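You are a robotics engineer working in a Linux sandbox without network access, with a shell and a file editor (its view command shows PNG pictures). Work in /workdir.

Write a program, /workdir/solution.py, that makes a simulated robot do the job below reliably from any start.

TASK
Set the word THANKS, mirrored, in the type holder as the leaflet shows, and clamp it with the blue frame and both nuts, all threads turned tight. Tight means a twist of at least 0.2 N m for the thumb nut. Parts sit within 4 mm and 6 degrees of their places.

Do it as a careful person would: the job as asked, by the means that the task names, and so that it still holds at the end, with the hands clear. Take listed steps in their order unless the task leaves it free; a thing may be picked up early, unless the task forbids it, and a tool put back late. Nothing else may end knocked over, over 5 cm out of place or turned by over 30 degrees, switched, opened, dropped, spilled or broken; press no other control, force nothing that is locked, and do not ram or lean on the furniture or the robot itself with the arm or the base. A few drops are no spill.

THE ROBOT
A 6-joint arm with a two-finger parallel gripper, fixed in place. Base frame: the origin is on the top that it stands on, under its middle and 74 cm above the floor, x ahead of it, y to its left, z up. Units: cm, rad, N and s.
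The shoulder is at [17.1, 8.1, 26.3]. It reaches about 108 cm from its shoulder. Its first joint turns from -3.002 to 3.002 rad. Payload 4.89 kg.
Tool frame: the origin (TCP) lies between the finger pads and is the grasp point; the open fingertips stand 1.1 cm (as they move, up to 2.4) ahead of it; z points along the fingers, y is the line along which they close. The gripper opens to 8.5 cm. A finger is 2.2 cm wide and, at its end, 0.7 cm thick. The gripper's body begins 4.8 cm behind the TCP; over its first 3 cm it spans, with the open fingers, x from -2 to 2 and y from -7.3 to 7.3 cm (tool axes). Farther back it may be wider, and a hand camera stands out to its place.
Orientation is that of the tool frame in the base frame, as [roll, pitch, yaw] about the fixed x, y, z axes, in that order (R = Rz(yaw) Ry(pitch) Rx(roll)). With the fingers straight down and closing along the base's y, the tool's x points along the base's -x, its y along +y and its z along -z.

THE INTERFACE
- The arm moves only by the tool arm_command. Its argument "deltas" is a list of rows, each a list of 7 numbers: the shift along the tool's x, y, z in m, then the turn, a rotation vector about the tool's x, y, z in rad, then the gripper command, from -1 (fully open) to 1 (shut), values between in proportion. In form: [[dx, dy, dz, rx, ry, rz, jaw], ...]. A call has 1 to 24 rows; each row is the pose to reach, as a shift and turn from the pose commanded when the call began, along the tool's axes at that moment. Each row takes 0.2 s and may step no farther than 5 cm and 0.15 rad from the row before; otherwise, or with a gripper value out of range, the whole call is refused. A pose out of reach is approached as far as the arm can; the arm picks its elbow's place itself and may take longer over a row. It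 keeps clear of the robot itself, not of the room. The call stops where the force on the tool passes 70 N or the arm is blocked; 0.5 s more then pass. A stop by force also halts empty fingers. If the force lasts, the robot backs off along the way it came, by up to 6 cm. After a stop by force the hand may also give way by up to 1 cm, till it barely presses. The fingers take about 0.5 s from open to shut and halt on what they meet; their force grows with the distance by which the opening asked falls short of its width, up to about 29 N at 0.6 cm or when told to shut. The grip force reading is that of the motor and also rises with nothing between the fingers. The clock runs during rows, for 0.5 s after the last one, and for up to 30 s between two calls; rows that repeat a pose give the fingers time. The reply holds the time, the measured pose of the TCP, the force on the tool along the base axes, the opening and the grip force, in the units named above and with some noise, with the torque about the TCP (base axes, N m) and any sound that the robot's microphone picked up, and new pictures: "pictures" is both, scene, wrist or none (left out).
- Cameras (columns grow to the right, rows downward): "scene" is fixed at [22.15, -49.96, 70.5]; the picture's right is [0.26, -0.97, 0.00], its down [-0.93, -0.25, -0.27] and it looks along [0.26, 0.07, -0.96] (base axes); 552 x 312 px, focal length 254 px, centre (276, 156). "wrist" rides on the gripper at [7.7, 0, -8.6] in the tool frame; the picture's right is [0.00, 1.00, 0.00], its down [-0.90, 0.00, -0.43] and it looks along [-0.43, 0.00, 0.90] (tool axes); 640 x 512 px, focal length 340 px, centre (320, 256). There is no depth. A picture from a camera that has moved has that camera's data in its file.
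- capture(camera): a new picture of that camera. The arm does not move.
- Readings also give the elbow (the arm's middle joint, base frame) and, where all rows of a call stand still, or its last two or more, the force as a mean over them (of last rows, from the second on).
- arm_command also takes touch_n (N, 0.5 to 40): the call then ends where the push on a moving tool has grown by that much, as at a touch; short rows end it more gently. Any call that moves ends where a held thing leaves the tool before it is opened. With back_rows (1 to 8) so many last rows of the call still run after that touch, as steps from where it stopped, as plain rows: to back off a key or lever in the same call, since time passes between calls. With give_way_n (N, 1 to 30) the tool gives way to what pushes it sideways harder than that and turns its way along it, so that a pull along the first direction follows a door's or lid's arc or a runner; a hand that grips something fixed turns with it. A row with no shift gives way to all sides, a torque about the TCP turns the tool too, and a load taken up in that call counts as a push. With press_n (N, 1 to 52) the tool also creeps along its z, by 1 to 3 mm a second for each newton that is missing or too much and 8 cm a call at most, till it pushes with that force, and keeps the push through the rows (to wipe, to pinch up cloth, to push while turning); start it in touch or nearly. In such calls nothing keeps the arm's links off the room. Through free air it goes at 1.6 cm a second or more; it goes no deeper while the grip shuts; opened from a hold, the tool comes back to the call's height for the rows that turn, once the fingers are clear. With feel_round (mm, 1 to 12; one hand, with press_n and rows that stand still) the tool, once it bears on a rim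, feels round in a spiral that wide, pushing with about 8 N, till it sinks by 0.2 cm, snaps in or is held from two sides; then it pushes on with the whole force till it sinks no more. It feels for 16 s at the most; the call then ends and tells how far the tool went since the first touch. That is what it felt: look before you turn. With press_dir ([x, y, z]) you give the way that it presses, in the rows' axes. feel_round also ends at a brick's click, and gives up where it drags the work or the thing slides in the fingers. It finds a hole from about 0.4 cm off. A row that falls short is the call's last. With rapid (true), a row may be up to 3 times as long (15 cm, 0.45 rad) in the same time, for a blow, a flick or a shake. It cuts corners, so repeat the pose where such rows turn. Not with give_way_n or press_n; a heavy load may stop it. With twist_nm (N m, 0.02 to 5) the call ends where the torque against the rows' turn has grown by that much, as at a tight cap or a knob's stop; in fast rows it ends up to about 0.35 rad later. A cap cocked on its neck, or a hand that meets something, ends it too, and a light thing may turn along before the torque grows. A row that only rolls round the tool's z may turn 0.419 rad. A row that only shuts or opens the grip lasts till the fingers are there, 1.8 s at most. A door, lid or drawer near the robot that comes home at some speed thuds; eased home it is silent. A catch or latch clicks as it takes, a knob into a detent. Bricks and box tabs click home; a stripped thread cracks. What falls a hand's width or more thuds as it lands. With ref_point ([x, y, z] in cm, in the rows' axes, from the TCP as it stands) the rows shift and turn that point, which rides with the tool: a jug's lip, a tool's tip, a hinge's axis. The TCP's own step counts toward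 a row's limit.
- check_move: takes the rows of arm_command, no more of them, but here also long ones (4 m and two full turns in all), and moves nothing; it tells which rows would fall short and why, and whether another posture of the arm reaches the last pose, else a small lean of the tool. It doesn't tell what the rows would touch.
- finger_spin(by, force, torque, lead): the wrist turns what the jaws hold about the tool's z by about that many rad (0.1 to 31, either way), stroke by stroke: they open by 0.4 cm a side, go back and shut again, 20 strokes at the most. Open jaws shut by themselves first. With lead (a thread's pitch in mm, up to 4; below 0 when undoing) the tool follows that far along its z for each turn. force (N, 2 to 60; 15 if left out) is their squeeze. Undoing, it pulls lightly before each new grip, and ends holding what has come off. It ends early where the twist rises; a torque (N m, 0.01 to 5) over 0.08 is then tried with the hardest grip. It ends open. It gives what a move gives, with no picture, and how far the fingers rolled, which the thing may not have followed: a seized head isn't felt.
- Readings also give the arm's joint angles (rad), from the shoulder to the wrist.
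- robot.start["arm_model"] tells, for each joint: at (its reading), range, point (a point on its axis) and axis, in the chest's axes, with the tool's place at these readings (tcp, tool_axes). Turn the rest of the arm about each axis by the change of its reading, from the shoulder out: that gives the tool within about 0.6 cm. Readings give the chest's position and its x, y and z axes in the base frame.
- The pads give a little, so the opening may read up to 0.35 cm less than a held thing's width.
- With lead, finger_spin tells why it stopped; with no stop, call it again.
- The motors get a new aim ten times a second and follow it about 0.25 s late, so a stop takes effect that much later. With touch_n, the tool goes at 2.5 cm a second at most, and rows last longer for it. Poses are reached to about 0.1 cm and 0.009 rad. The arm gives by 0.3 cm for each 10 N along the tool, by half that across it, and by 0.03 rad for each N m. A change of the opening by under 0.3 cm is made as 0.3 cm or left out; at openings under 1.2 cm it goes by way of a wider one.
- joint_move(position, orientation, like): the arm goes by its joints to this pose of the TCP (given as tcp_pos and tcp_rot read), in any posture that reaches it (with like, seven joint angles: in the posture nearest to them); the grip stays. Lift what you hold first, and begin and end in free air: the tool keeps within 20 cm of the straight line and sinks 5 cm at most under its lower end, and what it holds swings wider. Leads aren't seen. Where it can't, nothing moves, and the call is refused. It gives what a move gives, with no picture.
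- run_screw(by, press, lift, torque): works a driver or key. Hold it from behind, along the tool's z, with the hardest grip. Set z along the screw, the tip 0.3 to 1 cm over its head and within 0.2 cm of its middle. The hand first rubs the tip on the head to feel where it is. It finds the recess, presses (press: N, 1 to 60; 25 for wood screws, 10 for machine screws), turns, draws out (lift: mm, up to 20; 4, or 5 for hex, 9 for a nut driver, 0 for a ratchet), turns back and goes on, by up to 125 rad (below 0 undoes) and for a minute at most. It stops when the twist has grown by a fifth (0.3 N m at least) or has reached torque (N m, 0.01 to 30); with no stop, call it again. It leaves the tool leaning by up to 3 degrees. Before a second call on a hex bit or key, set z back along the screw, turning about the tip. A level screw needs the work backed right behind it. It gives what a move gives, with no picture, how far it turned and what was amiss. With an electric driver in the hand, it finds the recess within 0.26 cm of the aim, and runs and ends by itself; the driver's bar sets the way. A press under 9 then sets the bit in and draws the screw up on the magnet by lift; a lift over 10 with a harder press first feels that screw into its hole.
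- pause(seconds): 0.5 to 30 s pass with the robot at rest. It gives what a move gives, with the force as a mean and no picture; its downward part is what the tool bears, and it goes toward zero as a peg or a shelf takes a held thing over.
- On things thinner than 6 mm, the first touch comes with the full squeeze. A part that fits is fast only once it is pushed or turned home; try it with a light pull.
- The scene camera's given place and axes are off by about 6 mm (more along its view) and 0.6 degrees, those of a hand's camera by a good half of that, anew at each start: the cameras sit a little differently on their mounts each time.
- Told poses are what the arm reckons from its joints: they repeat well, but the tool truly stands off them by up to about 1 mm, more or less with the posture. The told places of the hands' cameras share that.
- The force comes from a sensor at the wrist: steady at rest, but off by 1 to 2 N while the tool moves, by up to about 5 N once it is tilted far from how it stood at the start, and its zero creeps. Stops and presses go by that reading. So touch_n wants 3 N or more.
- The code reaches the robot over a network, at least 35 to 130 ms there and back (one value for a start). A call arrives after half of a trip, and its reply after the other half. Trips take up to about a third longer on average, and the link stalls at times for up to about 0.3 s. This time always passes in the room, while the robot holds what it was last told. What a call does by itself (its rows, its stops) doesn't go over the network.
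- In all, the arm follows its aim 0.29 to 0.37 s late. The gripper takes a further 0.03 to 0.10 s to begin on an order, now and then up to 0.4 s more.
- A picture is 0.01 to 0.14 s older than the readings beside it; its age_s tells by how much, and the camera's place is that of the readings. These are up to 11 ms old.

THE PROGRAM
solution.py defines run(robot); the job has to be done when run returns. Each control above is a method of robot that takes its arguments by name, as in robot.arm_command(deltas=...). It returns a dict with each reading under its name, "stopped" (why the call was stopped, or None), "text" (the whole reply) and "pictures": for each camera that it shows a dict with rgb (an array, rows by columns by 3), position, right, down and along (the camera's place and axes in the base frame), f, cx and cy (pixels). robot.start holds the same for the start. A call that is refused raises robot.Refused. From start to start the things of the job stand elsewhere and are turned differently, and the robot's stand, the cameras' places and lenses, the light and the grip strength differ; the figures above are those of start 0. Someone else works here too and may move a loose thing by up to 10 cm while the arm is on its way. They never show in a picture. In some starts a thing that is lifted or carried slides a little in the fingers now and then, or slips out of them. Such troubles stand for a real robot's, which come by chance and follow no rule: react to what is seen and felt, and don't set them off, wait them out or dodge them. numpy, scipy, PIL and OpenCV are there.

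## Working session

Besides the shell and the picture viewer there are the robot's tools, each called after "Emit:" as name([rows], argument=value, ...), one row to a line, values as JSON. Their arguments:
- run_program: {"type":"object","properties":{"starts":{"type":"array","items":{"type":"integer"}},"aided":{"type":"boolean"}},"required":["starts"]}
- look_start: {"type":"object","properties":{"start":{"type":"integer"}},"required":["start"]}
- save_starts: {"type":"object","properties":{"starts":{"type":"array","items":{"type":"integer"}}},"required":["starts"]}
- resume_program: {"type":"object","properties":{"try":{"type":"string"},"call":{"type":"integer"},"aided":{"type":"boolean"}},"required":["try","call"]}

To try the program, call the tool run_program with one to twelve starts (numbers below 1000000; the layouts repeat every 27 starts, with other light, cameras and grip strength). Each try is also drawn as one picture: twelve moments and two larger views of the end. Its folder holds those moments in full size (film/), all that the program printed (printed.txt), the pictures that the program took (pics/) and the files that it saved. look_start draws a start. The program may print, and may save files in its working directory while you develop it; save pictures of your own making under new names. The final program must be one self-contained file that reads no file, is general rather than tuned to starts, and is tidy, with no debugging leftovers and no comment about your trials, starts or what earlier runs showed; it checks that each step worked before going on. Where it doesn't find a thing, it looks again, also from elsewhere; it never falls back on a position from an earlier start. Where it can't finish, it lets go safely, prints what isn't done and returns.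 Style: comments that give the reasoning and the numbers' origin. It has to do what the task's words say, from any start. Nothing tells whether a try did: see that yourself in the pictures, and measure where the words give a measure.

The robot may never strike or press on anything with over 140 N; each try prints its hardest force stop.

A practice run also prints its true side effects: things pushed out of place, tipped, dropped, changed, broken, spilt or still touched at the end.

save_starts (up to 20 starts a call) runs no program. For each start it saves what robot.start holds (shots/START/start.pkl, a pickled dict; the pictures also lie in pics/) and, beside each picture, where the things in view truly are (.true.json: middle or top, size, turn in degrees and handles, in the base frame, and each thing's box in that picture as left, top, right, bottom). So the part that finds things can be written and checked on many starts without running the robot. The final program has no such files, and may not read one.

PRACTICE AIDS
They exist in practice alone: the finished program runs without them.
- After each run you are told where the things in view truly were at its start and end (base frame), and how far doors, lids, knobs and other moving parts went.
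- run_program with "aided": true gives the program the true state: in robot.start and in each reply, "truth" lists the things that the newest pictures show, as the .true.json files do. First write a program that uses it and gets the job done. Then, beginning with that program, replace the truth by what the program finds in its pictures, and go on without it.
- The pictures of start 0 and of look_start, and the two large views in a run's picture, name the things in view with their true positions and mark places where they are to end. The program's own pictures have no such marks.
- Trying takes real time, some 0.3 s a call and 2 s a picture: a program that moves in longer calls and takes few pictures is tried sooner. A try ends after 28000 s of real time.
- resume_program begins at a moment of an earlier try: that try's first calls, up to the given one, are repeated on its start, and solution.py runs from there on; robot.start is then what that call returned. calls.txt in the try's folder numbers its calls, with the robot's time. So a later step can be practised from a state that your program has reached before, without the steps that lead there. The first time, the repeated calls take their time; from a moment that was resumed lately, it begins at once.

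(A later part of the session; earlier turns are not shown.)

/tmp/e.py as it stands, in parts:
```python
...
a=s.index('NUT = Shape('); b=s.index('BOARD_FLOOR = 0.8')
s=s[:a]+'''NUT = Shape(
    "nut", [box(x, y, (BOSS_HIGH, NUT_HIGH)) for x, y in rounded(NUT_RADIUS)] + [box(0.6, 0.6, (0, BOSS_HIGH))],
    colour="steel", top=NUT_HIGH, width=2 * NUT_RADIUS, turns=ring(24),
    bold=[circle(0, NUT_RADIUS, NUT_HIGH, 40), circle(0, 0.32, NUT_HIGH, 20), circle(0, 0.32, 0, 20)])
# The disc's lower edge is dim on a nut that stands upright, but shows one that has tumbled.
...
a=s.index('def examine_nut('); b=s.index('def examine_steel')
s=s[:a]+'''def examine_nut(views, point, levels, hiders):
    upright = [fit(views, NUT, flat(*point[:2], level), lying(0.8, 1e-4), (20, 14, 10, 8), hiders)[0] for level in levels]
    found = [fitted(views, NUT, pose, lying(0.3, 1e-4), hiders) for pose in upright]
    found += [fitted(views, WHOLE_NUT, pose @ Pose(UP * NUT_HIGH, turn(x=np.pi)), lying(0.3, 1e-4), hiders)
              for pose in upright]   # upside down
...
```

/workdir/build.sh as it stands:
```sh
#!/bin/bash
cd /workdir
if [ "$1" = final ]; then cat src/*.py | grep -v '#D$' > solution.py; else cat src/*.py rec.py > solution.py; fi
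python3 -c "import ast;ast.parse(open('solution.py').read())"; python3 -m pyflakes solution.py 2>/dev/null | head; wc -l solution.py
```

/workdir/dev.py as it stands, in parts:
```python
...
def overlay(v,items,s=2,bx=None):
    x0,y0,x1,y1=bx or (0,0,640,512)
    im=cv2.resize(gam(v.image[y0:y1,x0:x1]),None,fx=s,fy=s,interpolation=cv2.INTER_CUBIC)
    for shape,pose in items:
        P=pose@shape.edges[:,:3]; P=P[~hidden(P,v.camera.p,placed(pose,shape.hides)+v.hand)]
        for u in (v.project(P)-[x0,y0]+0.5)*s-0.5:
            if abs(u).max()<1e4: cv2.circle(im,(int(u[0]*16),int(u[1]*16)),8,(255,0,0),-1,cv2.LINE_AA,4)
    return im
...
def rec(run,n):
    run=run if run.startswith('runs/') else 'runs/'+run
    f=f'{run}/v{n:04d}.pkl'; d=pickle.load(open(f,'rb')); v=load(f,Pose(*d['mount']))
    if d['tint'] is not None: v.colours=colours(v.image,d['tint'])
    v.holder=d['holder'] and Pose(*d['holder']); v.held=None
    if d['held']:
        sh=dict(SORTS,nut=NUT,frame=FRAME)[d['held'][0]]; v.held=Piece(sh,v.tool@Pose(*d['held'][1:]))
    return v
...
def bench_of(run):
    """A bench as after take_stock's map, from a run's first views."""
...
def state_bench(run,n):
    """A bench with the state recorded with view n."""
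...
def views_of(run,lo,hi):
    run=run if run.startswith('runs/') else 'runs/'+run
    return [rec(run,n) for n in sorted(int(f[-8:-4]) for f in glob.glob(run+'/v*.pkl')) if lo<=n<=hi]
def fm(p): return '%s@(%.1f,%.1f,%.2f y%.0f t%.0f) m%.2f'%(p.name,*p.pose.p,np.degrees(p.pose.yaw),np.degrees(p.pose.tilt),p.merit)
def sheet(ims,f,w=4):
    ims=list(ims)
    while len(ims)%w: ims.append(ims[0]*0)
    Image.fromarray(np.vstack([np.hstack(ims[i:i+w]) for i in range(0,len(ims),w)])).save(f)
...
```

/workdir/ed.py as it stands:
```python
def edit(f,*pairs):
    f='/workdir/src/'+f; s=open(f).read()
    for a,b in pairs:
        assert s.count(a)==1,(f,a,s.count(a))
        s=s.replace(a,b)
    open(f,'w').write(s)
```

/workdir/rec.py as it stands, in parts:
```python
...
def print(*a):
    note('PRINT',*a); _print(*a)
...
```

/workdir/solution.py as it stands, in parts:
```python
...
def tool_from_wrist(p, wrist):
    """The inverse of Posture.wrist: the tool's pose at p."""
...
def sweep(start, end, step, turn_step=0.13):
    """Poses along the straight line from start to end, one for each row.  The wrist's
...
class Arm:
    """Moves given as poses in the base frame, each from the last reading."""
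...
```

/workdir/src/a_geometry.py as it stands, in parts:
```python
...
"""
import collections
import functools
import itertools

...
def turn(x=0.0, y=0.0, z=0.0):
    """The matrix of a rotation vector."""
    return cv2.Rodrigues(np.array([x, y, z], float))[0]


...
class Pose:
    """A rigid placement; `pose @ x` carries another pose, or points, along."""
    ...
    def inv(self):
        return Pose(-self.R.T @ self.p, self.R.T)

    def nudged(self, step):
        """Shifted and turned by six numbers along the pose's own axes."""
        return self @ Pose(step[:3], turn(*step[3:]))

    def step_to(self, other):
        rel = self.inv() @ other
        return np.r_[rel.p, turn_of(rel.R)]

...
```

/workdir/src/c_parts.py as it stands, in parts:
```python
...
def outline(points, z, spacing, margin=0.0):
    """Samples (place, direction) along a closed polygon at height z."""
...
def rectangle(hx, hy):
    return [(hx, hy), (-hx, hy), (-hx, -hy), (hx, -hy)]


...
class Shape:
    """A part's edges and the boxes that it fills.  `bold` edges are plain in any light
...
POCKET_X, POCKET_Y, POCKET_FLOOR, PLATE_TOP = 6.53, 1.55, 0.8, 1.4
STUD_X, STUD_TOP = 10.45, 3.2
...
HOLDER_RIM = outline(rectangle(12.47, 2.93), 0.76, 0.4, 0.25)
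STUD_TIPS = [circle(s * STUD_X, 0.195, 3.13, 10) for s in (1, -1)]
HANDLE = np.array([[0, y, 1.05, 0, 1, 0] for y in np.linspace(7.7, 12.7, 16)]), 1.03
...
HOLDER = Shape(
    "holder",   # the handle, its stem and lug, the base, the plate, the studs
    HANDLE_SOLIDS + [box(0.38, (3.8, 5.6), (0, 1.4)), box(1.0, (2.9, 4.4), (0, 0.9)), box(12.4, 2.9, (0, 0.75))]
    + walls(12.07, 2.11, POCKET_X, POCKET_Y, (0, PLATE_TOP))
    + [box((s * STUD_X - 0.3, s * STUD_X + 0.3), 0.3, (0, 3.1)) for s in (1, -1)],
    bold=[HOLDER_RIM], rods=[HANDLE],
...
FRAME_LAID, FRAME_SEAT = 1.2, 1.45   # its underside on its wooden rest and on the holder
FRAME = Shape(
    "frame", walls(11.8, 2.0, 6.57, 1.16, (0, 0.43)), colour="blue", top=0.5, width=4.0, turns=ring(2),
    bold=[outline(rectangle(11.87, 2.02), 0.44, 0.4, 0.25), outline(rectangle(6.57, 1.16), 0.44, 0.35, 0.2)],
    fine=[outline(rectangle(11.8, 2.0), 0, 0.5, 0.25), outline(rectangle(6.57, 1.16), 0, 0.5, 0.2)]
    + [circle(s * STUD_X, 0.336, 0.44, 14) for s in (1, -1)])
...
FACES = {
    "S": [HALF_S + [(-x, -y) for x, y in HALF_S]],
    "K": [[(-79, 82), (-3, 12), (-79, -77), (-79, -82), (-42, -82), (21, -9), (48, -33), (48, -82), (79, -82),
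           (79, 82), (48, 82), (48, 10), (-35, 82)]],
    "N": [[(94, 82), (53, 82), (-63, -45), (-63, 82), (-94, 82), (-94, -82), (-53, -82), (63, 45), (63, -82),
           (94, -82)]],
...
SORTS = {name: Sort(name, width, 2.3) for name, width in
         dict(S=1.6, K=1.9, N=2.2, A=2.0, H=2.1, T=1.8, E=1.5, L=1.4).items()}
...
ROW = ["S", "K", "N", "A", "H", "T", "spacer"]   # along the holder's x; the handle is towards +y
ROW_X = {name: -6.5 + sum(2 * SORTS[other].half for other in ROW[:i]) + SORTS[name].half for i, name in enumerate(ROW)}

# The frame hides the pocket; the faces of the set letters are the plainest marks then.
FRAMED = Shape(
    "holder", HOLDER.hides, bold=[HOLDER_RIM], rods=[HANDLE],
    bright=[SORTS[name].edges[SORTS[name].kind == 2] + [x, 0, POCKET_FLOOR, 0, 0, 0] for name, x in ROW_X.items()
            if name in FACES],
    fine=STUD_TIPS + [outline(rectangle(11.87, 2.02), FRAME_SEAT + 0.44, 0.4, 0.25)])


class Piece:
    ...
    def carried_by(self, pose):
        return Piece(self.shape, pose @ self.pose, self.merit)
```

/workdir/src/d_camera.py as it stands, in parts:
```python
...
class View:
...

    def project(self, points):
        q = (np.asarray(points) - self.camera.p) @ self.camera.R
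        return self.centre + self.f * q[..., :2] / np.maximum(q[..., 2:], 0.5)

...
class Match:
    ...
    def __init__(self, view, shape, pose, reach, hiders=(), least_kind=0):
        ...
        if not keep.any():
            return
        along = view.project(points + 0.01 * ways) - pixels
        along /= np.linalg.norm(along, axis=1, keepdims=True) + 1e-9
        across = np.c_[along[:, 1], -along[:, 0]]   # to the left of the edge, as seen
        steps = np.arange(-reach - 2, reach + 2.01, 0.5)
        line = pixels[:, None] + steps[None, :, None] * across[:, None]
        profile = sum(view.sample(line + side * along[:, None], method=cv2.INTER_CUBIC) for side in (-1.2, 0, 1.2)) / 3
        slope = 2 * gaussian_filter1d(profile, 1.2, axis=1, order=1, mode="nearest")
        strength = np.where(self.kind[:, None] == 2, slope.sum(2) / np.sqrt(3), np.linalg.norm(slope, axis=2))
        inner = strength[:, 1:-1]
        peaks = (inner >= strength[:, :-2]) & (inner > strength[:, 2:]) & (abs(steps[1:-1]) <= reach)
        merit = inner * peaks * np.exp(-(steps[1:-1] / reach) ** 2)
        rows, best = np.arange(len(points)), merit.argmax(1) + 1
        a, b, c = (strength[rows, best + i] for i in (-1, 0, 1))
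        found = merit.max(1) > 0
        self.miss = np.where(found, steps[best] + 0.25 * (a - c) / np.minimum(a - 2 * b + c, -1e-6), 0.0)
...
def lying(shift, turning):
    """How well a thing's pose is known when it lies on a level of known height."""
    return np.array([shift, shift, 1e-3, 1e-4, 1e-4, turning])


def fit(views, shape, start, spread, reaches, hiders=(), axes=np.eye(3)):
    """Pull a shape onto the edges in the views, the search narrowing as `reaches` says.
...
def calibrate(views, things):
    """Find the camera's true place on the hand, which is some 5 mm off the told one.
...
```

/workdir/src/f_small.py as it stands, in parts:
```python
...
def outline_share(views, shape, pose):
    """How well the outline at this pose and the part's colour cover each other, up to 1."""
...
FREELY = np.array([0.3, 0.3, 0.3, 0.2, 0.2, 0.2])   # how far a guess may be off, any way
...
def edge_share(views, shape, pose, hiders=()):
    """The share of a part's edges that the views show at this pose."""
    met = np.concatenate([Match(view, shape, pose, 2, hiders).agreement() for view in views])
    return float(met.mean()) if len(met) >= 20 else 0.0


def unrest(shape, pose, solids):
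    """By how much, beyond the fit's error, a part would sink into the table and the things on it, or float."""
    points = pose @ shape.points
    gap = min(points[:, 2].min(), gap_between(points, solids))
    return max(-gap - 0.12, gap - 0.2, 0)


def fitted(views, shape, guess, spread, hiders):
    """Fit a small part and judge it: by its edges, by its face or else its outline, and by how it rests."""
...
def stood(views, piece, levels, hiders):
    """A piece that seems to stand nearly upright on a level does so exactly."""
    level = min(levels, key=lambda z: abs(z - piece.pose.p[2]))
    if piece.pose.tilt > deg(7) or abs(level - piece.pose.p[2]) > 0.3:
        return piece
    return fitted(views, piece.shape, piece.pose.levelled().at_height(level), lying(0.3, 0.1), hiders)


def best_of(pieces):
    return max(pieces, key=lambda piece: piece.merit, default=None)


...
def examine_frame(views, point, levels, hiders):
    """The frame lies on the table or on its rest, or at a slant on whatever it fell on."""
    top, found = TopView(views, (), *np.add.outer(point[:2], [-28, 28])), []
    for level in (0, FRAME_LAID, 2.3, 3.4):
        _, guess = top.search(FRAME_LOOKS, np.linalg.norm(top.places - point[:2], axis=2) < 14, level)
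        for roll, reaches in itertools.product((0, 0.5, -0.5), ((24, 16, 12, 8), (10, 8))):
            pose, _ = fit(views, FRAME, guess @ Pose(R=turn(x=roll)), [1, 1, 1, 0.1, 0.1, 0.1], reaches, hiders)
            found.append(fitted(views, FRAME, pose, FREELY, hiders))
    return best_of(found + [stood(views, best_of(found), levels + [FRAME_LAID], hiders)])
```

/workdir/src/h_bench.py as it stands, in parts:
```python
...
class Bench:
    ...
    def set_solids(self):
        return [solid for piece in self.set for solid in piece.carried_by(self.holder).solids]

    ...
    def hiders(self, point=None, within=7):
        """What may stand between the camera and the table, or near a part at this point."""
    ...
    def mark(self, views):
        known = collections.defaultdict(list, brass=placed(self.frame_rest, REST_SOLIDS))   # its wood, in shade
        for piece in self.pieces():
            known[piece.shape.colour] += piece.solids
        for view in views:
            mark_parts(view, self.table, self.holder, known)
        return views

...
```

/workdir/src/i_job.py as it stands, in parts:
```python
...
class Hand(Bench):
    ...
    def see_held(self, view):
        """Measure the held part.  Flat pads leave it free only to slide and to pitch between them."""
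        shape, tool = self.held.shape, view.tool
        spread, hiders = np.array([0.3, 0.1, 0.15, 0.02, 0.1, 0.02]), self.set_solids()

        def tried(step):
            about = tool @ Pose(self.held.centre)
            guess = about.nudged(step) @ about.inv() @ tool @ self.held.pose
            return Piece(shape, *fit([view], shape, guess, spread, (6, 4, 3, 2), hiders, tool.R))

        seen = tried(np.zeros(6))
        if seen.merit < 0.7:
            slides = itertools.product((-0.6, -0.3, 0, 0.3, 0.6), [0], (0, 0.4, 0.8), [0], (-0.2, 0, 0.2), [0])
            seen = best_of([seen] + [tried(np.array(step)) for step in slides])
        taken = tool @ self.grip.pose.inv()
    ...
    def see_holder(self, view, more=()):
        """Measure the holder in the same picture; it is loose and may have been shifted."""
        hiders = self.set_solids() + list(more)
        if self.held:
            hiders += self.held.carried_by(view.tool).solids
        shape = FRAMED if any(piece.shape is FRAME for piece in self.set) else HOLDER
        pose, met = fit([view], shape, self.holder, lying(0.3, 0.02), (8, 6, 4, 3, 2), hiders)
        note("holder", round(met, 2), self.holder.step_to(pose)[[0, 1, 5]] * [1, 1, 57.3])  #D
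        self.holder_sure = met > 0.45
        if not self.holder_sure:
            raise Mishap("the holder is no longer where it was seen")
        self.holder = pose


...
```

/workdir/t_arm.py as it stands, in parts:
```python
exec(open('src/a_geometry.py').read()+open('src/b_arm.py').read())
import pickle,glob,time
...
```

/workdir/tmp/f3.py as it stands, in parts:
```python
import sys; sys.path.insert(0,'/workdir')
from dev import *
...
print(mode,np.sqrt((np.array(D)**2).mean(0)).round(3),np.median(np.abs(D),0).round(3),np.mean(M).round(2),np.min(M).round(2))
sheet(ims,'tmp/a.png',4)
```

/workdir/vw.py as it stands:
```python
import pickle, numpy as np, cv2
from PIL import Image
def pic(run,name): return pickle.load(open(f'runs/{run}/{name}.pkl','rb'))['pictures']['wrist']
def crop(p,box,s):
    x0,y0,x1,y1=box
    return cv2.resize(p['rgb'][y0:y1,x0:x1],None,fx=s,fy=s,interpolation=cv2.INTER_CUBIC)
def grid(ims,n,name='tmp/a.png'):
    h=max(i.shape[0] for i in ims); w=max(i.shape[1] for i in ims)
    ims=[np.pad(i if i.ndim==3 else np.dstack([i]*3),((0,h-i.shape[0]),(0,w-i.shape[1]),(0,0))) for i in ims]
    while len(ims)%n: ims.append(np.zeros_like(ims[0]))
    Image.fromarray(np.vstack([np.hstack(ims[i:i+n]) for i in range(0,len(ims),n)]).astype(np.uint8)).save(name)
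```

```bash
cd /workdir; cat > tmp/f4.py <<'EOF'
import sys; sys.path.insert(0,'/workdir')
from ed import edit
edit('d_camera.py',("""        slope = 2 * gaussian""","""        if shape.colour == "blue":   # by its colour alone, lest the holder's edges behind it mislead
            profile = np.maximum(profile[..., [2] * 3] - profile[..., [1] * 3], 0)
        slope = 2 * gaussian"""))
EOF
python3 tmp/f4.py; cat > tmp/f5.py <<'EOF'
import sys; sys.path.insert(0,'/workdir')
from dev import *
for run in sorted(sum([glob.glob('runs/'+a) for a in sys.argv[1].split(',')],[])):
    try: b=bench_of(run)
    except Exception as e: print(run,e); continue
    out=[]
    for col in (None,'blue'):
        FRAME.colour=col
        m,(h,f)=calibrate(b.views,[(HOLDER,b.holder.nudged(np.array([.2,.2,0,0,0,.01]))),(FRAME,b.loose[0].pose.nudged(np.array([.2,-.2,0,0,0,.01])))])
        out.append((m,h,f))
    print(run[5:],(out[0][0].step_to(out[1][0])*[1,1,1,57,57,57]).round(3),out[0][2].step_to(out[1][2])[:2].round(2))
EOF
python3 tmp/f5.py '025_*'; python3 tmp/f3.py '025_start100,025_start108,025_start106' rgb v; cat tmp/e6.py
```

```text
025_start100 [ 0.003 -0.006 -0.009 -0.023 -0.001 -0.006] [ 0.   -0.01]
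025_start101 [ 0.001 -0.005 -0.019 -0.015 -0.002  0.004] [-0.   -0.02]
025_start102 [ 0.006 -0.001 -0.015 -0.001 -0.01  -0.011] [-0.  0.]
025_start103 [ 0.022 -0.004 -0.006 -0.013 -0.049 -0.015] [-0.    0.01]
025_start104 [ 0.013 -0.009 -0.037 -0.031 -0.025 -0.01 ] [ 0.01 -0.02]
025_start105 [ 0.024 -0.015 -0.02  -0.042 -0.051 -0.006] [ 0.03 -0.  ]
025_start106 [ 0.004  0.003 -0.013  0.011 -0.009  0.01 ] [ 0.01 -0.  ]
025_start107 [-0.    -0.001 -0.009 -0.006 -0.    -0.006] [0.01 0.01]
025_start108 [ 0.006  0.001 -0.022 -0.005 -0.01  -0.02 ] [ 0.   -0.02]
025_start109 [ 0.018 -0.004 -0.033 -0.014 -0.038 -0.012] [-0.01 -0.02]
025_start110 [-0.002 -0.006 -0.015 -0.017  0.005  0.006] [-0.    0.01]
025_start111 [ 0.031 -0.012 -0.017 -0.029 -0.062  0.002] [-0.    0.01]
025_start100 -0.01 -0.00 -0.38 -0.58 -3.13 0.07 m0.70 | -0.01 0.01 -0.00 1.21 0.52 -0.02 m0.66 | -0.00 0.01 0.02 3.30 0.61 -0.04 m0.72
025_start106 0.01 0.01 -0.27 -0.35 -1.99 -0.09 m0.81 | 0.01 0.02 -0.26 -0.08 -1.97 -0.09 m0.83 | -0.00 0.02 -0.28 0.02 -1.96 -0.09 m0.84
025_start108 -0.04 -0.03 -0.03 0.31 -0.25 -0.05 m0.73 | -0.04 -0.03 -0.04 0.07 -0.34 -0.04 m0.80
rgb [0.008 0.007 0.171 1.241 1.635 0.04 ] [0.005 0.003 0.015 0.273 0.09  0.012] 0.76 0.66
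from dev import *
import re
for run in sorted(glob.glob('runs/024_*')+glob.glob('runs/025_*')):
    L=[l.split() for l in open(run+'/notes.txt')]
    for i,l in enumerate(L):
        if l[1:3]==['examined','blue']:
            n=int(l[0]); V=views_of(run,int(L[i-1][0])+1,n); p=np.array([float(x) for x in re.findall(r'[-\d.]+',l[4])[:2]]+[1.5])
            b=state_bench(run,int(V[0].name[-8:-4])); b.mark(V); t=time.time(); r=examine_frame(V[:3],p+[2,-2,0],[0,0.8],b.hiders(p,20)); t=time.time()-t
            s=f'{run} {n} {len(V)} {" ".join(l[4:])} -> {fm(r)} {t:.1f}s'
            if r.merit>0.64:
                b.spots=[]; pl=plan_grip(r,setting_grips(FRAME),Room(b.solids(r)),b.free_places(FRAME),b.crowding)
                s+=' plan '+str(pl and (pl.grip.width,(pl.grip.pose@[0,0,fingertip(pl.grip.width)]).round(2),pl.opening,bool(pl.stop)))
            print(s,flush=True)
            if r.merit>0.64 and not pl:
                t=time.time(); st=plan_push(r,b.solids(r),b.table); print('   push',st and [(b.holder.inv()@q).p.round(2) for q in st],time.time()-t)
```

```bash
cd /workdir; sed -i "s/glob.glob('runs\/024_\*')+glob.glob('runs\/025_\*')/sum([glob.glob('runs\/'+a) for a in sys.argv[1].split(',')],[])/; s/^from dev import \*/import sys; sys.path.insert(0,'\/workdir')\nfrom dev import */" tmp/e6.py; timeout 550 python3 tmp/e6.py '027_start21,027_start1,027_start3,027_start4,027_start15,027_start19,025_*'
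```

```text
runs/025_start100 399 5 frame@(23.9,-52.1,2.54 y2 t33) m0.60 -> frame@(24.0,-52.1,2.60 y2 t37) m0.64 5.4s plan (4.0, array([2.4, 0. , 0.2]), 5.7, False)
runs/025_start100 425 5 frame@(24.0,-52.0,2.57 y2 t34) m0.62 -> frame@(24.0,-52.1,2.52 y2 t37) m0.64 5.5s
runs/025_start100 451 5 frame@(24.0,-52.1,2.50 y2 t33) m0.67 -> frame@(24.0,-52.1,2.56 y2 t38) m0.61 5.2s
runs/027_start1 691 5 frame@(30.1,-60.0,1.44 y88 t41) m0.51 -> frame@(30.2,-59.9,1.47 y88 t50) m0.65 5.7s plan None
   push [array([ 7.88, -0.03,  5.1 ]), array([ 7.89, -2.43,  5.1 ])] 0.24804425239562988
runs/027_start1 717 5 frame@(30.2,-60.0,1.54 y88 t49) m0.72 -> frame@(30.1,-59.9,1.17 y88 t43) m0.55 5.6s
runs/027_start1 741 3 frame@(30.6,-60.0,0.98 y87 t30) m0.83 -> frame@(30.6,-60.0,0.95 y87 t30) m0.76 5.6s plan None
   push [array([ 7.76, -0.05,  4.02]), array([ 7.76, -2.45,  4.02])] 0.2911520004272461
runs/027_start1 754 3 frame@(31.8,-60.0,0.46 y87 t14) m0.83 -> frame@(31.8,-60.0,0.46 y87 t16) m0.81 5.8s plan None
   push [array([ 1.04, -4.16,  2.65]), array([ 1.04, -6.56,  2.65])] 0.08261632919311523
runs/027_start1 766 3 frame@(31.7,-60.0,0.46 y87 t14) m0.85 -> frame@(31.7,-60.0,0.45 y88 t16) m0.83 5.5s plan None
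   push [array([ 1.03, -4.14,  2.65]), array([ 1.03, -6.54,  2.65])] 0.08432841300964355
runs/027_start1 778 3 frame@(31.8,-60.1,0.47 y87 t14) m0.85 -> frame@(31.8,-60.1,0.48 y87 t16) m0.84 6.2s plan None
   push [array([ 1.02, -4.16,  2.67]), array([ 1.02, -6.56,  2.67])] 0.08917593955993652
runs/027_start1 790 3 frame@(31.8,-60.1,0.47 y87 t14) m0.83 -> frame@(31.8,-60.1,0.49 y87 t15) m0.83 5.6s plan None
   push [array([ 1.01, -4.19,  2.69]), array([ 1.01, -6.59,  2.69])] 0.08607721328735352
runs/027_start1 803 3 frame@(32.9,-60.1,-0.07 y88 t0) m0.85 -> frame@(32.9,-60.1,-0.04 y88 t1) m0.81 6.1s plan None
   push None 1.0047690868377686
runs/027_start1 809 3 frame@(32.9,-60.1,-0.03 y88 t1) m0.81 -> frame@(32.8,-60.1,-0.02 y88 t2) m0.77 5.8s plan None
   push None 1.0251715183258057
runs/027_start1 833 3 frame@(35.9,-38.3,1.19 y-0 t0) m0.87 -> frame@(35.9,-38.3,1.14 y-0 t1) m0.82 5.6s plan (4.0, array([2.4 , 0.  , 0.05]), 5.7, False)
runs/027_start15 773 3 frame@(32.1,-47.6,2.73 y65 t29) m0.88 -> frame@(32.1,-47.6,2.71 y65 t29) m0.83 5.8s plan (4.0, array([2.4 , 0.  , 0.05]), 5.7, False)
runs/027_start19 705 3 frame@(27.5,-48.3,2.34 y127 t36) m0.81 -> frame@(27.5,-48.3,2.33 y127 t37) m0.77 6.4s plan (4.0, array([2.4 , 0.  , 0.05]), 4.9, False)
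runs/027_start21 804 5 frame@(28.4,-54.3,2.21 y89 t45) m0.55 -> frame@(28.5,-54.3,2.20 y89 t48) m0.59 5.8s
runs/027_start21 831 5 frame@(28.4,-54.2,2.19 y89 t45) m0.56 -> frame@(28.4,-54.2,2.08 y89 t46) m0.58 5.8s
runs/027_start21 859 5 frame@(28.4,-54.3,2.17 y89 t45) m0.54 -> frame@(28.5,-54.3,2.19 y89 t49) m0.60 6.0s
runs/027_start3 894 3 frame@(19.6,-51.3,1.88 y134 t12) m0.84 -> frame@(19.6,-51.3,1.86 y134 t12) m0.81 5.7s plan (4.0, array([-5. ,  0. ,  0.2]), 4.9, True)
runs/027_start3 918 3 frame@(28.5,-31.6,1.21 y19 t0) m0.88 -> frame@(28.5,-31.6,1.19 y19 t0) m0.84 5.2s plan (4.0, array([2.4 , 0.  , 0.05]), 5.7, False)
runs/027_start4 1020 3 frame@(36.9,-43.4,-0.12 y170 t0) m0.91 -> frame@(36.9,-43.4,-0.17 y170 t0) m0.84 6.3s plan None
   push None 0.9345607757568359
runs/027_start4 1037 3 frame@(36.9,-43.5,-0.06 y170 t0) m0.91 -> frame@(36.9,-43.5,-0.12 y170 t1) m0.84 6.2s plan None
   push None 0.8176488876342773
runs/027_start4 1061 3 frame@(24.0,-34.4,1.13 y9 t0) m0.88 -> frame@(24.0,-34.4,1.07 y9 t0) m0.84 5.3s plan (4.0, array([2.4 , 0.  , 0.05]), 5.7, False)
```

```bash
cd /workdir; cat > tmp/f6.py <<'EOF'
import sys; sys.path.insert(0,'/workdir')
from dev import *
run='027_start21'; V=views_of(run,791,804); p=np.array([28.4,-54.3,1.5])
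b=state_bench(run,int(V[0].name[-8:-4])); b.mark(V); hid=b.hiders(p,20)
r=examine_frame(V,p,[0,0.8],hid); print(fm(r),len(V),edge_share(V,FRAME,r.pose,hid),outline_share(V,FRAME,r.pose),unrest(FRAME,r.pose,hid))
sheet([overlay(v,[(FRAME,r.pose)],s=1) for v in V[:4]],'tmp/a.png',2)
EOF
python3 tmp/f6.py
```

```text
frame@(28.4,-54.2,2.19 y89 t46) m0.52 5 0.5269533807341322 0.5154878785060799 0
```

View /workdir/tmp/a.png

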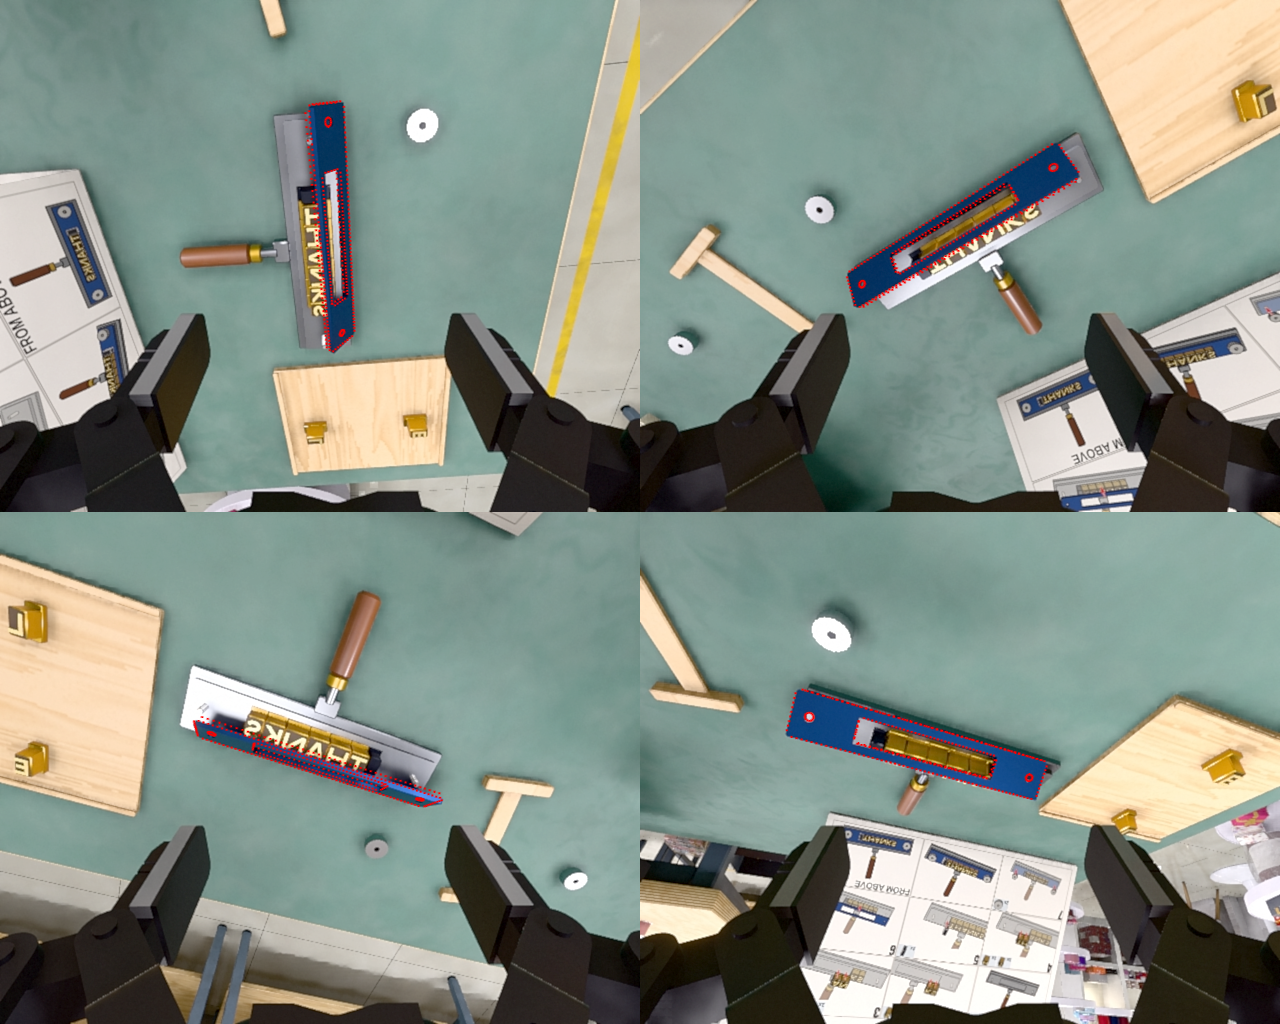

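```bash
cd /workdir; cat > tmp/f4.py <<'EOF'
import sys; sys.path.insert(0,'/workdir')
from ed import edit
edit('d_camera.py',("""        if shape.colour == "blue":   # by its colour alone, lest the holder's edges behind it mislead
            profile = np.maximum(profile[..., [2] * 3] - profile[..., [1] * 3], 0)
""",""),
("""    def project(self, points):""",'''    def in_blue(self):
        """The same view with nothing in it but the blue of the frame."""
        view = copy.copy(self)
        view.image = np.dstack([np.maximum(self.image[..., 2] - self.image[..., 1], 0)] * 3)
        return view

    def project(self, points):'''))
edit('a_geometry.py',("import collections\n","import collections\nimport copy\n"))
edit('i_job.py',("""        spread, hiders = np.array([0.3, 0.1, 0.15, 0.02, 0.1, 0.02]), self.set_solids()
""","""        spread, hiders = np.array([0.3, 0.1, 0.15, 0.02, 0.1, 0.02]), self.set_solids()
        if shape is FRAME:   # the holder's edges lie close behind its own
            view = view.in_blue()
"""),
("""        shape = FRAMED if any(piece.shape is FRAME for piece in self.set) else HOLDER
""","""        shape = FILLED if len(self.set) >= len(ROW) else HOLDER
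"""))
edit('c_parts.py',("""# The frame hides the pocket; the faces of the set letters are the plainest marks then.
FRAMED = Shape(
    "holder", HOLDER.hides, bold=[HOLDER_RIM], rods=[HANDLE],
    bright=[SORTS[name].edges[SORTS[name].kind == 2] + [x, 0, POCKET_FLOOR, 0, 0, 0] for name, x in ROW_X.items()
            if name in FACES],
    fine=STUD_TIPS + [outline(rectangle(11.87, 2.02), FRAME_SEAT + 0.44, 0.4, 0.25)])
""","""# The row and the frame hide the pocket; the faces of the set letters are the plainest marks then.
FILLED = Shape(
    "holder", HOLDER.hides, bold=[HOLDER_RIM], rods=[HANDLE], fine=STUD_TIPS,
    bright=[SORTS[name].edges[SORTS[name].kind == 2] + [ROW_X[name], 0, POCKET_FLOOR, 0, 0, 0] for name in ROW[:-1]])
"""))
edit('f_small.py',("""        for roll, reaches in itertools.product((0, 0.5, -0.5), ((24, 16, 12, 8), (10, 8))):
            pose, _ = fit(views, FRAME, guess @ Pose(R=turn(x=roll)), [1, 1, 1, 0.1, 0.1, 0.1], reaches, hiders)
            found.append(fitted(views, FRAME, pose, FREELY, hiders))
""","""        for roll, reaches in itertools.product((0, 0.5, -0.5), ((24, 16, 12, 8), (10, 8))):
            pose, _ = fit(views, FRAME, guess @ Pose(R=turn(x=roll)), [1, 1, 1, 0.1, 0.1, 0.1], reaches, hiders)
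            found.append(fitted(views, FRAME, pose, FREELY, hiders))
    for _ in range(2):   # on a steep frame, upper and lower edges are easily taken for each other
        best = best_of(found).pose
        found += [fitted(views, FRAME, best.nudged([0, y, z, roll, 0, 0]), FREELY, hiders)
                  for y, z, roll in itertools.product((-0.2, 0.2), (-0.25, 0.25), (-0.25, 0, 0.25))]
"""))
EOF
python3 tmp/f4.py; python3 tmp/f6.py;  timeout 550 python3 tmp/e6.py '027_start21,027_start1,025_*'
cat > tmp/f7.py <<'EOF'
import sys; sys.path.insert(0,'/workdir')
from dev import *
FRAMED = Shape("holder", HOLDER.hides, bold=[HOLDER_RIM], rods=[HANDLE],
    bright=[SORTS[name].edges[SORTS[name].kind == 2] + [x, 0, POCKET_FLOOR, 0, 0, 0] for name, x in ROW_X.items() if name in FACES],
    fine=STUD_TIPS + [outline(rectangle(11.87, 2.02), FRAME_SEAT + 0.44, 0.4, 0.25)])
for run in sorted(sum([glob.glob('runs/'+a) for a in sys.argv[1].split(',')],[])):
    L=[l.split() for l in open(run+'/notes.txt')]
    ns=[int(l[0]) for l in L if l[1:3]==['held','nut'] or l[1]=='nut']; D=[]
    for n in ns:
        v=rec(run,n); b=state_bench(run,n) if not D else b
        hid=[s for p in b.set for s in p.carried_by(v.holder).solids]+(v.held.solids if v.held else [])
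        a,ma=fit([v],FRAMED,v.holder,lying(0.3,0.02),(8,6,4,3,2),hid)
        c,mb=fit([v],FILLED,v.holder,lying(0.3,0.02),(8,6,4,3,2),hid)
        st=(a.inv()@c@np.array([[STUD_X,0,0],[-STUD_X,0,0]])-[[STUD_X,0,0],[-STUD_X,0,0]])
        D.append([abs(st[:,0]).max(),abs(st[:,1]).max(),-mb])
    if D: print(run[5:],np.max(D,0).round(3))
EOF
python3 tmp/f7.py '025_*'
```

```text
frame@(28.6,-54.2,2.39 y89 t52) m0.69 5 0.7144203264523686 0.6679913138439045 0
runs/025_start100 399 5 frame@(23.9,-52.1,2.54 y2 t33) m0.60 -> frame@(24.0,-52.1,2.82 y2 t40) m0.69 7.9s plan (4.0, array([2.4 , 0.  , 0.05]), 5.7, False)
runs/025_start100 425 5 frame@(24.0,-52.0,2.57 y2 t34) m0.62 -> frame@(24.0,-52.1,2.76 y2 t40) m0.71 7.4s plan (4.0, array([2.4, 0. , 0.2]), 5.7, False)
runs/025_start100 451 5 frame@(24.0,-52.1,2.50 y2 t33) m0.67 -> frame@(24.0,-52.1,2.77 y2 t40) m0.68 8.0s plan (4.0, array([2.4, 0. , 0.2]), 5.7, False)
runs/027_start1 691 5 frame@(30.1,-60.0,1.44 y88 t41) m0.51 -> frame@(30.2,-60.0,1.51 y88 t49) m0.74 7.3s plan None
   push [array([ 7.87, -0.03,  5.12]), array([ 7.88, -2.43,  5.12])] 0.22229790687561035
runs/027_start1 717 5 frame@(30.2,-60.0,1.54 y88 t49) m0.72 -> frame@(30.2,-60.0,1.46 y88 t49) m0.79 7.4s plan None
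   push [array([ 7.78, -0.01,  5.06]), array([ 7.79, -2.41,  5.06])] 0.23557519912719727
runs/027_start1 741 3 frame@(30.6,-60.0,0.98 y87 t30) m0.83 -> frame@(30.6,-60.0,1.00 y87 t30) m0.83 8.2s plan None
   push [array([ 7.76, -0.07,  4.08]), array([ 7.76, -2.47,  4.08])] 0.24080634117126465
runs/027_start1 754 3 frame@(31.8,-60.0,0.46 y87 t14) m0.83 -> frame@(31.8,-60.0,0.45 y87 t13) m0.83 7.4s plan None
   push [array([ 1.04, -4.16,  2.69]), array([ 1.04, -6.56,  2.69])] 0.0793905258178711
runs/027_start1 766 3 frame@(31.7,-60.0,0.46 y87 t14) m0.85 -> frame@(31.7,-60.0,0.48 y87 t15) m0.85 7.5s plan None
   push [array([ 1.03, -4.14,  2.68]), array([ 1.03, -6.54,  2.68])] 0.07903099060058594
runs/027_start1 778 3 frame@(31.8,-60.1,0.47 y87 t14) m0.85 -> frame@(31.8,-60.1,0.47 y87 t14) m0.85 7.7s plan None
   push [array([ 1.01, -4.16,  2.7 ]), array([ 1.01, -6.56,  2.7 ])] 0.07279300689697266
runs/027_start1 790 3 frame@(31.8,-60.1,0.47 y87 t14) m0.83 -> frame@(31.8,-60.1,0.47 y87 t14) m0.83 7.3s plan None
   push [array([ 1.  , -4.18,  2.71]), array([ 1.  , -6.58,  2.71])] 0.07483601570129395
runs/027_start1 803 3 frame@(32.9,-60.1,-0.07 y88 t0) m0.85 -> frame@(32.9,-60.1,-0.07 y88 t0) m0.85 7.4s plan None
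   push None 0.7493898868560791
runs/027_start1 809 3 frame@(32.9,-60.1,-0.03 y88 t1) m0.81 -> frame@(32.9,-60.1,-0.04 y88 t1) m0.81 7.1s plan (0.86, array([-5.  , -1.59,  0.2 ]), 2.56, True)
runs/027_start1 833 3 frame@(35.9,-38.3,1.19 y-0 t0) m0.87 -> frame@(35.9,-38.3,1.19 y-0 t0) m0.87 6.3s plan (4.0, array([2.4 , 0.  , 0.05]), 5.7, False)
runs/027_start21 804 5 frame@(28.4,-54.3,2.21 y89 t45) m0.55 -> frame@(28.5,-54.2,2.41 y89 t52) m0.70 7.1s plan (0.86, array([0.  , 1.59, 0.2 ]), 2.56, True)
runs/027_start21 831 5 frame@(28.4,-54.2,2.19 y89 t45) m0.56 -> frame@(28.6,-54.2,2.39 y89 t52) m0.69 7.0s plan (0.86, array([0.  , 1.59, 0.2 ]), 2.56, True)
runs/027_start21 859 5 frame@(28.4,-54.3,2.17 y89 t45) m0.54 -> frame@(28.6,-54.3,2.37 y89 t52) m0.70 6.7s plan (0.86, array([3.33, 1.59, 0.2 ]), 2.56, True)
025_start100 [ 0.04   0.101 -0.633]
025_start101 [ 0.002  0.034 -0.746]
025_start102 [ 0.002  0.037 -0.82 ]
025_start103 [ 0.002  0.037 -0.778]
025_start104 [ 0.002  0.054 -0.8  ]
025_start105 [ 0.002  0.023 -0.832]
025_start106 [ 0.001  0.044 -0.731]
025_start107 [ 0.004  0.029 -0.751]
025_start108 [ 0.002  0.029 -0.797]
025_start110 [ 0.002  0.016 -0.832]
```

```bash
cd /workdir; cat > tmp/f4.py <<'EOF'
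import sys; sys.path.insert(0,'/workdir')
from ed import edit
edit('i_job.py',("""        shape = FILLED if len(self.set) >= len(ROW) else HOLDER
""","""        shape = HOLDER if len(self.set) < len(ROW) else FILLED if len(self.set) == len(ROW) else FRAMED
"""))
edit('c_parts.py',("""FILLED = Shape(
    "holder", HOLDER.hides, bold=[HOLDER_RIM], rods=[HANDLE], fine=STUD_TIPS,
    bright=[SORTS[name].edges[SORTS[name].kind == 2] + [ROW_X[name], 0, POCKET_FLOOR, 0, 0, 0] for name in ROW[:-1]])
""","""ROW_FACES = [SORTS[name].edges[SORTS[name].kind == 2] + [x, 0, POCKET_FLOOR, 0, 0, 0] for name, x in ROW_X.items()]
FILLED, FRAMED = (Shape("holder", HOLDER.hides, bold=[HOLDER_RIM], rods=[HANDLE], bright=ROW_FACES, fine=STUD_TIPS + on)
                  for on in ([], [outline(rectangle(11.87, 2.02), FRAME_SEAT + 0.44, 0.4, 0.25)]))
"""))
edit('f_small.py',("""    return best_of(found + [stood(views, best_of(found), levels + [FRAME_LAID], hiders)])""",
"""    level = stood(views, best_of(found), levels + [FRAME_LAID], hiders)
    return level if level.merit > best_of(found).merit - 0.1 else best_of(found)"""))
EOF
python3 tmp/f4.py; sed -n '538,543p' runs/027_start20/calls.txt | cut -c1-400; grep -h "SHORT" runs/02[2-7]*/notes.txt | grep -v "23.[56]" | cut -c1-170; grep -l SHORT runs/02*/notes.txt; cat exp_drag.py | head -20
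```

```text
538 1144.0 s arm_command
539 1148.8 s arm_command
540 1151.6 s arm_command
541 1153.0 s arm_command
542 1155.2 s arm_command
543 1156.2 s arm_command
1 SHORT row 4 (row 4: the arm would meet the robot's body; short by 1.2 cm and 0.14 rad) [0.01, -52.1, 31.78]
2 SHORT row 1 (row 1: the arm would meet the robot's body; short by 0.6 cm and 0.07 rad) [0.01, -52.1, 31.78]
3 SHORT row 1 (row 1: the arm would meet the robot's body; short by 0.6 cm and 0.07 rad) [0.01, -52.1, 31.78]
4 SHORT row 1 (row 1: the arm would meet the robot's body; short by 0.6 cm and 0.07 rad) [0.01, -52.1, 31.78]
5 SHORT row 1 (row 1: the arm would meet the robot's body; short by 0.6 cm and 0.07 rad) [0.01, -52.1, 31.78]
6 SHORT row 1 (row 1: the arm would meet the robot's body; short by 0.6 cm and 0.07 rad) [0.01, -52.1, 31.78]
7 SHORT row 1 (row 1: the arm would meet the robot's body; short by 0.6 cm and 0.07 rad) [0.01, -52.1, 31.78]
8 SHORT row 1 (row 1: the arm would meet the robot's body; short by 0.6 cm and 0.07 rad) [0.01, -52.1, 31.78]
9 SHORT row 1 (row 1: the arm would meet the robot's body; short by 0.6 cm and 0.07 rad) [0.01, -52.1, 31.78]
10 SHORT row 1 (row 1: the arm would meet the robot's body; short by 0.6 cm and 0.07 rad) [0.01, -52.1, 31.78]
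319 SHORT row 3 (row 3: the arm would meet the robot's body; short by 0.3 cm and 0.0 rad) [25.69, -41.66, 4.11]
743 SHORT row 9 (row 9: the arm would meet the robot's body; short by 0.3 cm and 0.0 rad) [23.98, -43.05, 4.16]
245 SHORT row 8 (row 8: the arm would meet the robot's body; short by 0.4 cm and 0.0 rad) [43.57, -27.18, 3.3]
402 SHORT row 15 (row 15: the arm would meet the robot's body; short by 1.2 cm and 0.052 rad) [20.05, -9.82, 16.55]
519 SHORT row 12 (row 12: the arm would meet the robot's body; short by 1.5 cm and 0.052 rad) [5.76, 24.76, 17.11]
753 SHORT row 13 (row 13: the arm would meet the robot's body; short by 0.7 cm and 0.035 rad) [7.2, 23.8, 20.06]
1067 SHORT row 2 (row 2: the arm would meet the robot's body; short by 2.1 cm and 0.017 rad) [-40.18, -62.27, 11.85]
1068 SHORT row 1 (row 1: the arm would meet the robot's body; short by 0.6 cm and 0.0 rad) [-38.54, -64.64, 13.5]
1109 SHORT row 13 (row 13: the arm would meet the robot's body; short by 2.1 cm and 0.105 rad) [5.38, 29.77, 19.95]
484 SHORT row 1 (row 1: the arm would meet the robot's body; short by 0.6 cm and 0.0 rad) [-3.15, 30.34, 20.6]
448 SHORT row 5 (row 5: the arm would meet the robot's body; short by 0.5 cm and 0.0 rad) [43.02, -21.85, 3.42]
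470 SHORT row 1 (row 1: the arm would meet the robot's body; short by 0.4 cm and 0.0 rad) [17.52, -39.36, 5.49]
181 SHORT row 4 (row 4: the arm would meet the robot's body; short by 0.7 cm and 0.0 rad) [18.69, -45.36, 4.13]
204 SHORT row 5 (row 5: the arm would meet the robot's body; short by 0.7 cm and 0.0 rad) [42.51, -20.69, 3.66]
587 SHORT row 9 (row 9: the arm would meet the robot's body; short by 0.7 cm and 0.0 rad) [23.19, -42.38, 4.03]
runs/023_start19/notes.txt
runs/023_start25/notes.txt
runs/024_start25/notes.txt
runs/024_start6/notes.txt
runs/025_start109/notes.txt
runs/025_start111/notes.txt
runs/027_start19/notes.txt
runs/027_start20/notes.txt
runs/027_start21/notes.txt
runs/027_start3/notes.txt

# ---- practice only: drop things by the holder and drag them free
def _run(robot):
    job=Job(robot); job.take_stock(); lot=np.random.default_rng(int(abs(job.holder.p[0]*1000)))
    for shape,(x,y,z) in ((FRAME,(0,-3.0,1.9)),(SORTS['K'],(2.6,4.4,1.2)),(SORTS['A'],(-3,-4.0,1.4)),(NUT,(-2.4,4.3,1.0))):
        try:
            job.fetch(shape,Pose([0,0,1.5])); job.go(job.at(x,HOVER+1,y)); job.move(job.at(x,z+0.8,y),0.5,touch_n=4)
            p=job.let_go()
            try: job.miss(p,'x')
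            except Mishap: pass
            for _ in range(2):
                p=job.locate(shape); note('X BEFORE',p,(job.holder.inv()@p.centre))
                job.drag_free(p); note('X force',job.arm.reply['force'])
                try: job.miss(p,'x')
                except Mishap: pass
                p=job.locate(shape); note('X AFTER',p,(job.holder.inv()@p.centre)); break
            if shape is FRAME:
                p=job.known(FRAME); pl=plan_grip(p,[],Room(job.solids(p)),job.free_places(FRAME),job.crowding)
                g=[g for g in moving_grips(FRAME) if g.width<1]
                _mg=globals()['moving_grips']; globals()['moving_grips']=lambda s:g
```

```bash
cd /workdir; cat > exp_body.py <<'EOF'

# ---- practice only: where does the robot refuse to go near its own body
def _run(robot):
    arm=Arm(robot); lot=np.random.default_rng(int(abs(robot.start['pictures']['wrist']['f']*1000))); out=[]
    tool=arm.tool
    for i in range(330):
        az=lot.uniform(-1.9,0.3); z=lot.choice([2,4,8,14,22,30]); wrist=np.array([lot.uniform(-1.15,0.5),lot.uniform(-0.9,0.9),lot.uniform(-2.8,2.8)])
        rs=np.r_[np.linspace(72,24,20)]
        poses=[tool_from_wrist(np.array([6+r*np.cos(az),r*np.sin(az),z]),wrist) for r in rs]
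        first=sweep(tool,poses[0],30,1.0)[-4:]
        rows=[[*map(float,tool.step_to(p)*[.01,.01,.01,1,1,1]),-1.0] for p in first+poses[1:]]
        try: r=robot.check_move(deltas=rows[:24])
        except robot.Refused as e: out.append((az,z,wrist,len(first),'REFUSED '+str(e))); continue
        out.append((az,z,wrist,len(first),r['text']))
    _pk.dump(out,open('body.pk','wb'))
EOF
./build.sh; cat exp_body.py >> solution.py
```

```text
2053 solution.py
```

Emit:
run_program(starts=[20])

```text
start 20: the program crashed; ended at 0 s after 0 calls; force stops 0; side effects: none; picture: runs/028_start20/film.png
truly, at the start (base frame, cm): type holder middle [26.9, -63.5, 1.6], turned 103.0 degrees; brass letter s middle [36.8, -86.4, 2.1], turned -162.0 degrees; brass letter k middle [30.4, -87.4, 2.1], turned 20.0 degrees; brass letter n middle [44.6, -74.1, 1.3], turned 24.0 degrees; brass letter a middle [49.7, -80.1, 1.3], turned -93.0 degrees; brass letter h middle [49.6, -92.4, 1.3], turned 79.0 degrees; brass letter t middle [50.2, -61.1, 1.3], turned 46.0 degrees; steel spacer middle [41.4, -83.6, 1.9], turned -128.0 degrees; clamp frame middle [40.6, -40.3, 1.5], turned 159.0 degrees; thumb nut middle [42.1, -28.5, 0.7], turned 15.0 degrees; thumb nut middle [47.9, -67.0, 0.7], turned 141.0 degrees; leaflet middle [0.0, -57.7, 13.3], turned 88.0 degrees; frame rest middle [40.6, -40.3, 0.6], turned 159.0 degrees
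truly, at the end (base frame, cm): type holder middle [26.9, -63.5, 1.6], turned 103.0 degrees; brass letter s middle [36.8, -86.4, 2.1], turned -162.0 degrees; brass letter k middle [30.4, -87.4, 2.1], turned 20.0 degrees; brass letter n middle [44.6, -74.1, 1.3], turned 24.0 degrees; brass letter a middle [49.7, -80.1, 1.3], turned -93.0 degrees; brass letter h middle [49.6, -92.4, 1.3], turned 79.0 degrees; brass letter t middle [50.2, -61.1, 1.3], turned 46.0 degrees; steel spacer middle [41.4, -83.6, 1.9], turned -128.0 degrees; clamp frame middle [40.6, -40.3, 1.5], turned 159.0 degrees; thumb nut middle [42.1, -28.5, 0.7], turned 15.0 degrees; thumb nut middle [47.9, -67.0, 0.7], turned 141.0 degrees; leaflet middle [0.0, -57.7, 13.3], turned 88.0 degrees; frame rest middle [40.6, -40.3, 0.6], turned 159.0 degrees
Traceback (most recent call last):
  File "solution.py", line 516, in <module>
    FILLED, FRAMED = (Shape("holder", HOLDER.hides, bold=[HOLDER_RIM], rods=[HANDLE], bright=ROW_FACES, fine=STUD_TIPS + on)
    ^^^^^^^^^^^^^^
  File "solution.py", line 516, in <genexpr>
    FILLED, FRAMED = (Shape("holder", HOLDER.hides, bold=[HOLDER_RIM], rods=[HANDLE], bright=ROW_FACES, fine=STUD_TIPS + on)
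                      ~~~~~^^^^^^^^^^^^^^^^^^^^^^^^^^^^^^^^^^^^^^^^^^^^^^^^^^^^^^^^^^^^^^^^^^^^^^^^^^^^^^^^^^^^^^^^^^^^^^^^^
  File "solution.py", line 407, in __init__
    self.kind, self.aside = np.vstack([[(kind, aside)] * len(g) for g, kind, aside in groups]).T
                            ~~~~~~~~~^^^^^^^^^^^^^^^^^^^^^^^^^^^^^^^^^^^^^^^^^^^^^^^^^^^^^^^^^
ValueError: all the input array dimensions except for the concatenation axis must match exactly, but along dimension 1, the array at index 0 has size 2 and the array at index 9 has size 0
```

```bash
cd /workdir; cat > tmp/f4.py <<'EOF'
import sys; sys.path.insert(0,'/workdir')
from ed import edit
edit('c_parts.py',("""+ [x, 0, POCKET_FLOOR, 0, 0, 0] for name, x in ROW_X.items()]""","""+ [ROW_X[name], 0, POCKET_FLOOR, 0, 0, 0] for name in ROW[:-1]]"""))
EOF
python3 tmp/f4.py; cat > build.sh <<'EOF'
#!/bin/bash
cd /workdir
if [ "$1" = final ]; then cat src/*.py | grep -v '#D$' > solution.py; else cat src/*.py rec.py > solution.py; fi
(cd tmp; python3 -c "import runpy;runpy.run_path('../solution.py')"); wc -l solution.py
EOF
./build.sh; cat exp_body.py >> solution.py
```

```text
2053 solution.py
```

Emit:
run_program(starts=[20])

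```text
start 20: the program ran to its end; ended at 40 s after 330 calls; force stops 0; side effects: none; picture: runs/029_start20/film.png
truly, at the start (base frame, cm): type holder middle [26.9, -63.5, 1.6], turned 103.0 degrees; brass letter s middle [36.8, -86.4, 2.1], turned -162.0 degrees; brass letter k middle [30.4, -87.4, 2.1], turned 20.0 degrees; brass letter n middle [44.6, -74.1, 1.3], turned 24.0 degrees; brass letter a middle [49.7, -80.1, 1.3], turned -93.0 degrees; brass letter h middle [49.6, -92.4, 1.3], turned 79.0 degrees; brass letter t middle [50.2, -61.1, 1.3], turned 46.0 degrees; steel spacer middle [41.4, -83.6, 1.9], turned -128.0 degrees; clamp frame middle [40.6, -40.3, 1.5], turned 159.0 degrees; thumb nut middle [42.1, -28.5, 0.7], turned 15.0 degrees; thumb nut middle [47.9, -67.0, 0.7], turned 141.0 degrees; leaflet middle [0.0, -57.7, 13.3], turned 88.0 degrees; frame rest middle [40.6, -40.3, 0.6], turned 159.0 degrees
truly, at the end (base frame, cm): type holder middle [26.9, -63.5, 1.6], turned 103.0 degrees; brass letter s middle [36.8, -86.4, 2.1], turned -162.0 degrees; brass letter k middle [30.4, -87.4, 2.1], turned 20.0 degrees; brass letter n middle [44.6, -74.1, 1.3], turned 24.0 degrees; brass letter a middle [49.7, -80.1, 1.3], turned -93.0 degrees; brass letter h middle [49.6, -92.4, 1.3], turned 79.0 degrees; brass letter t middle [50.2, -61.1, 1.3], turned 46.0 degrees; steel spacer middle [41.4, -83.6, 1.9], turned -128.0 degrees; clamp frame middle [40.6, -40.3, 1.5], turned 159.0 degrees; thumb nut middle [42.1, -28.5, 0.7], turned 15.0 degrees; thumb nut middle [47.9, -67.0, 0.7], turned 141.0 degrees; leaflet middle [0.0, -57.7, 13.3], turned 88.0 degrees; frame rest middle [40.6, -40.3, 0.6], turned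 159.0 degrees
```

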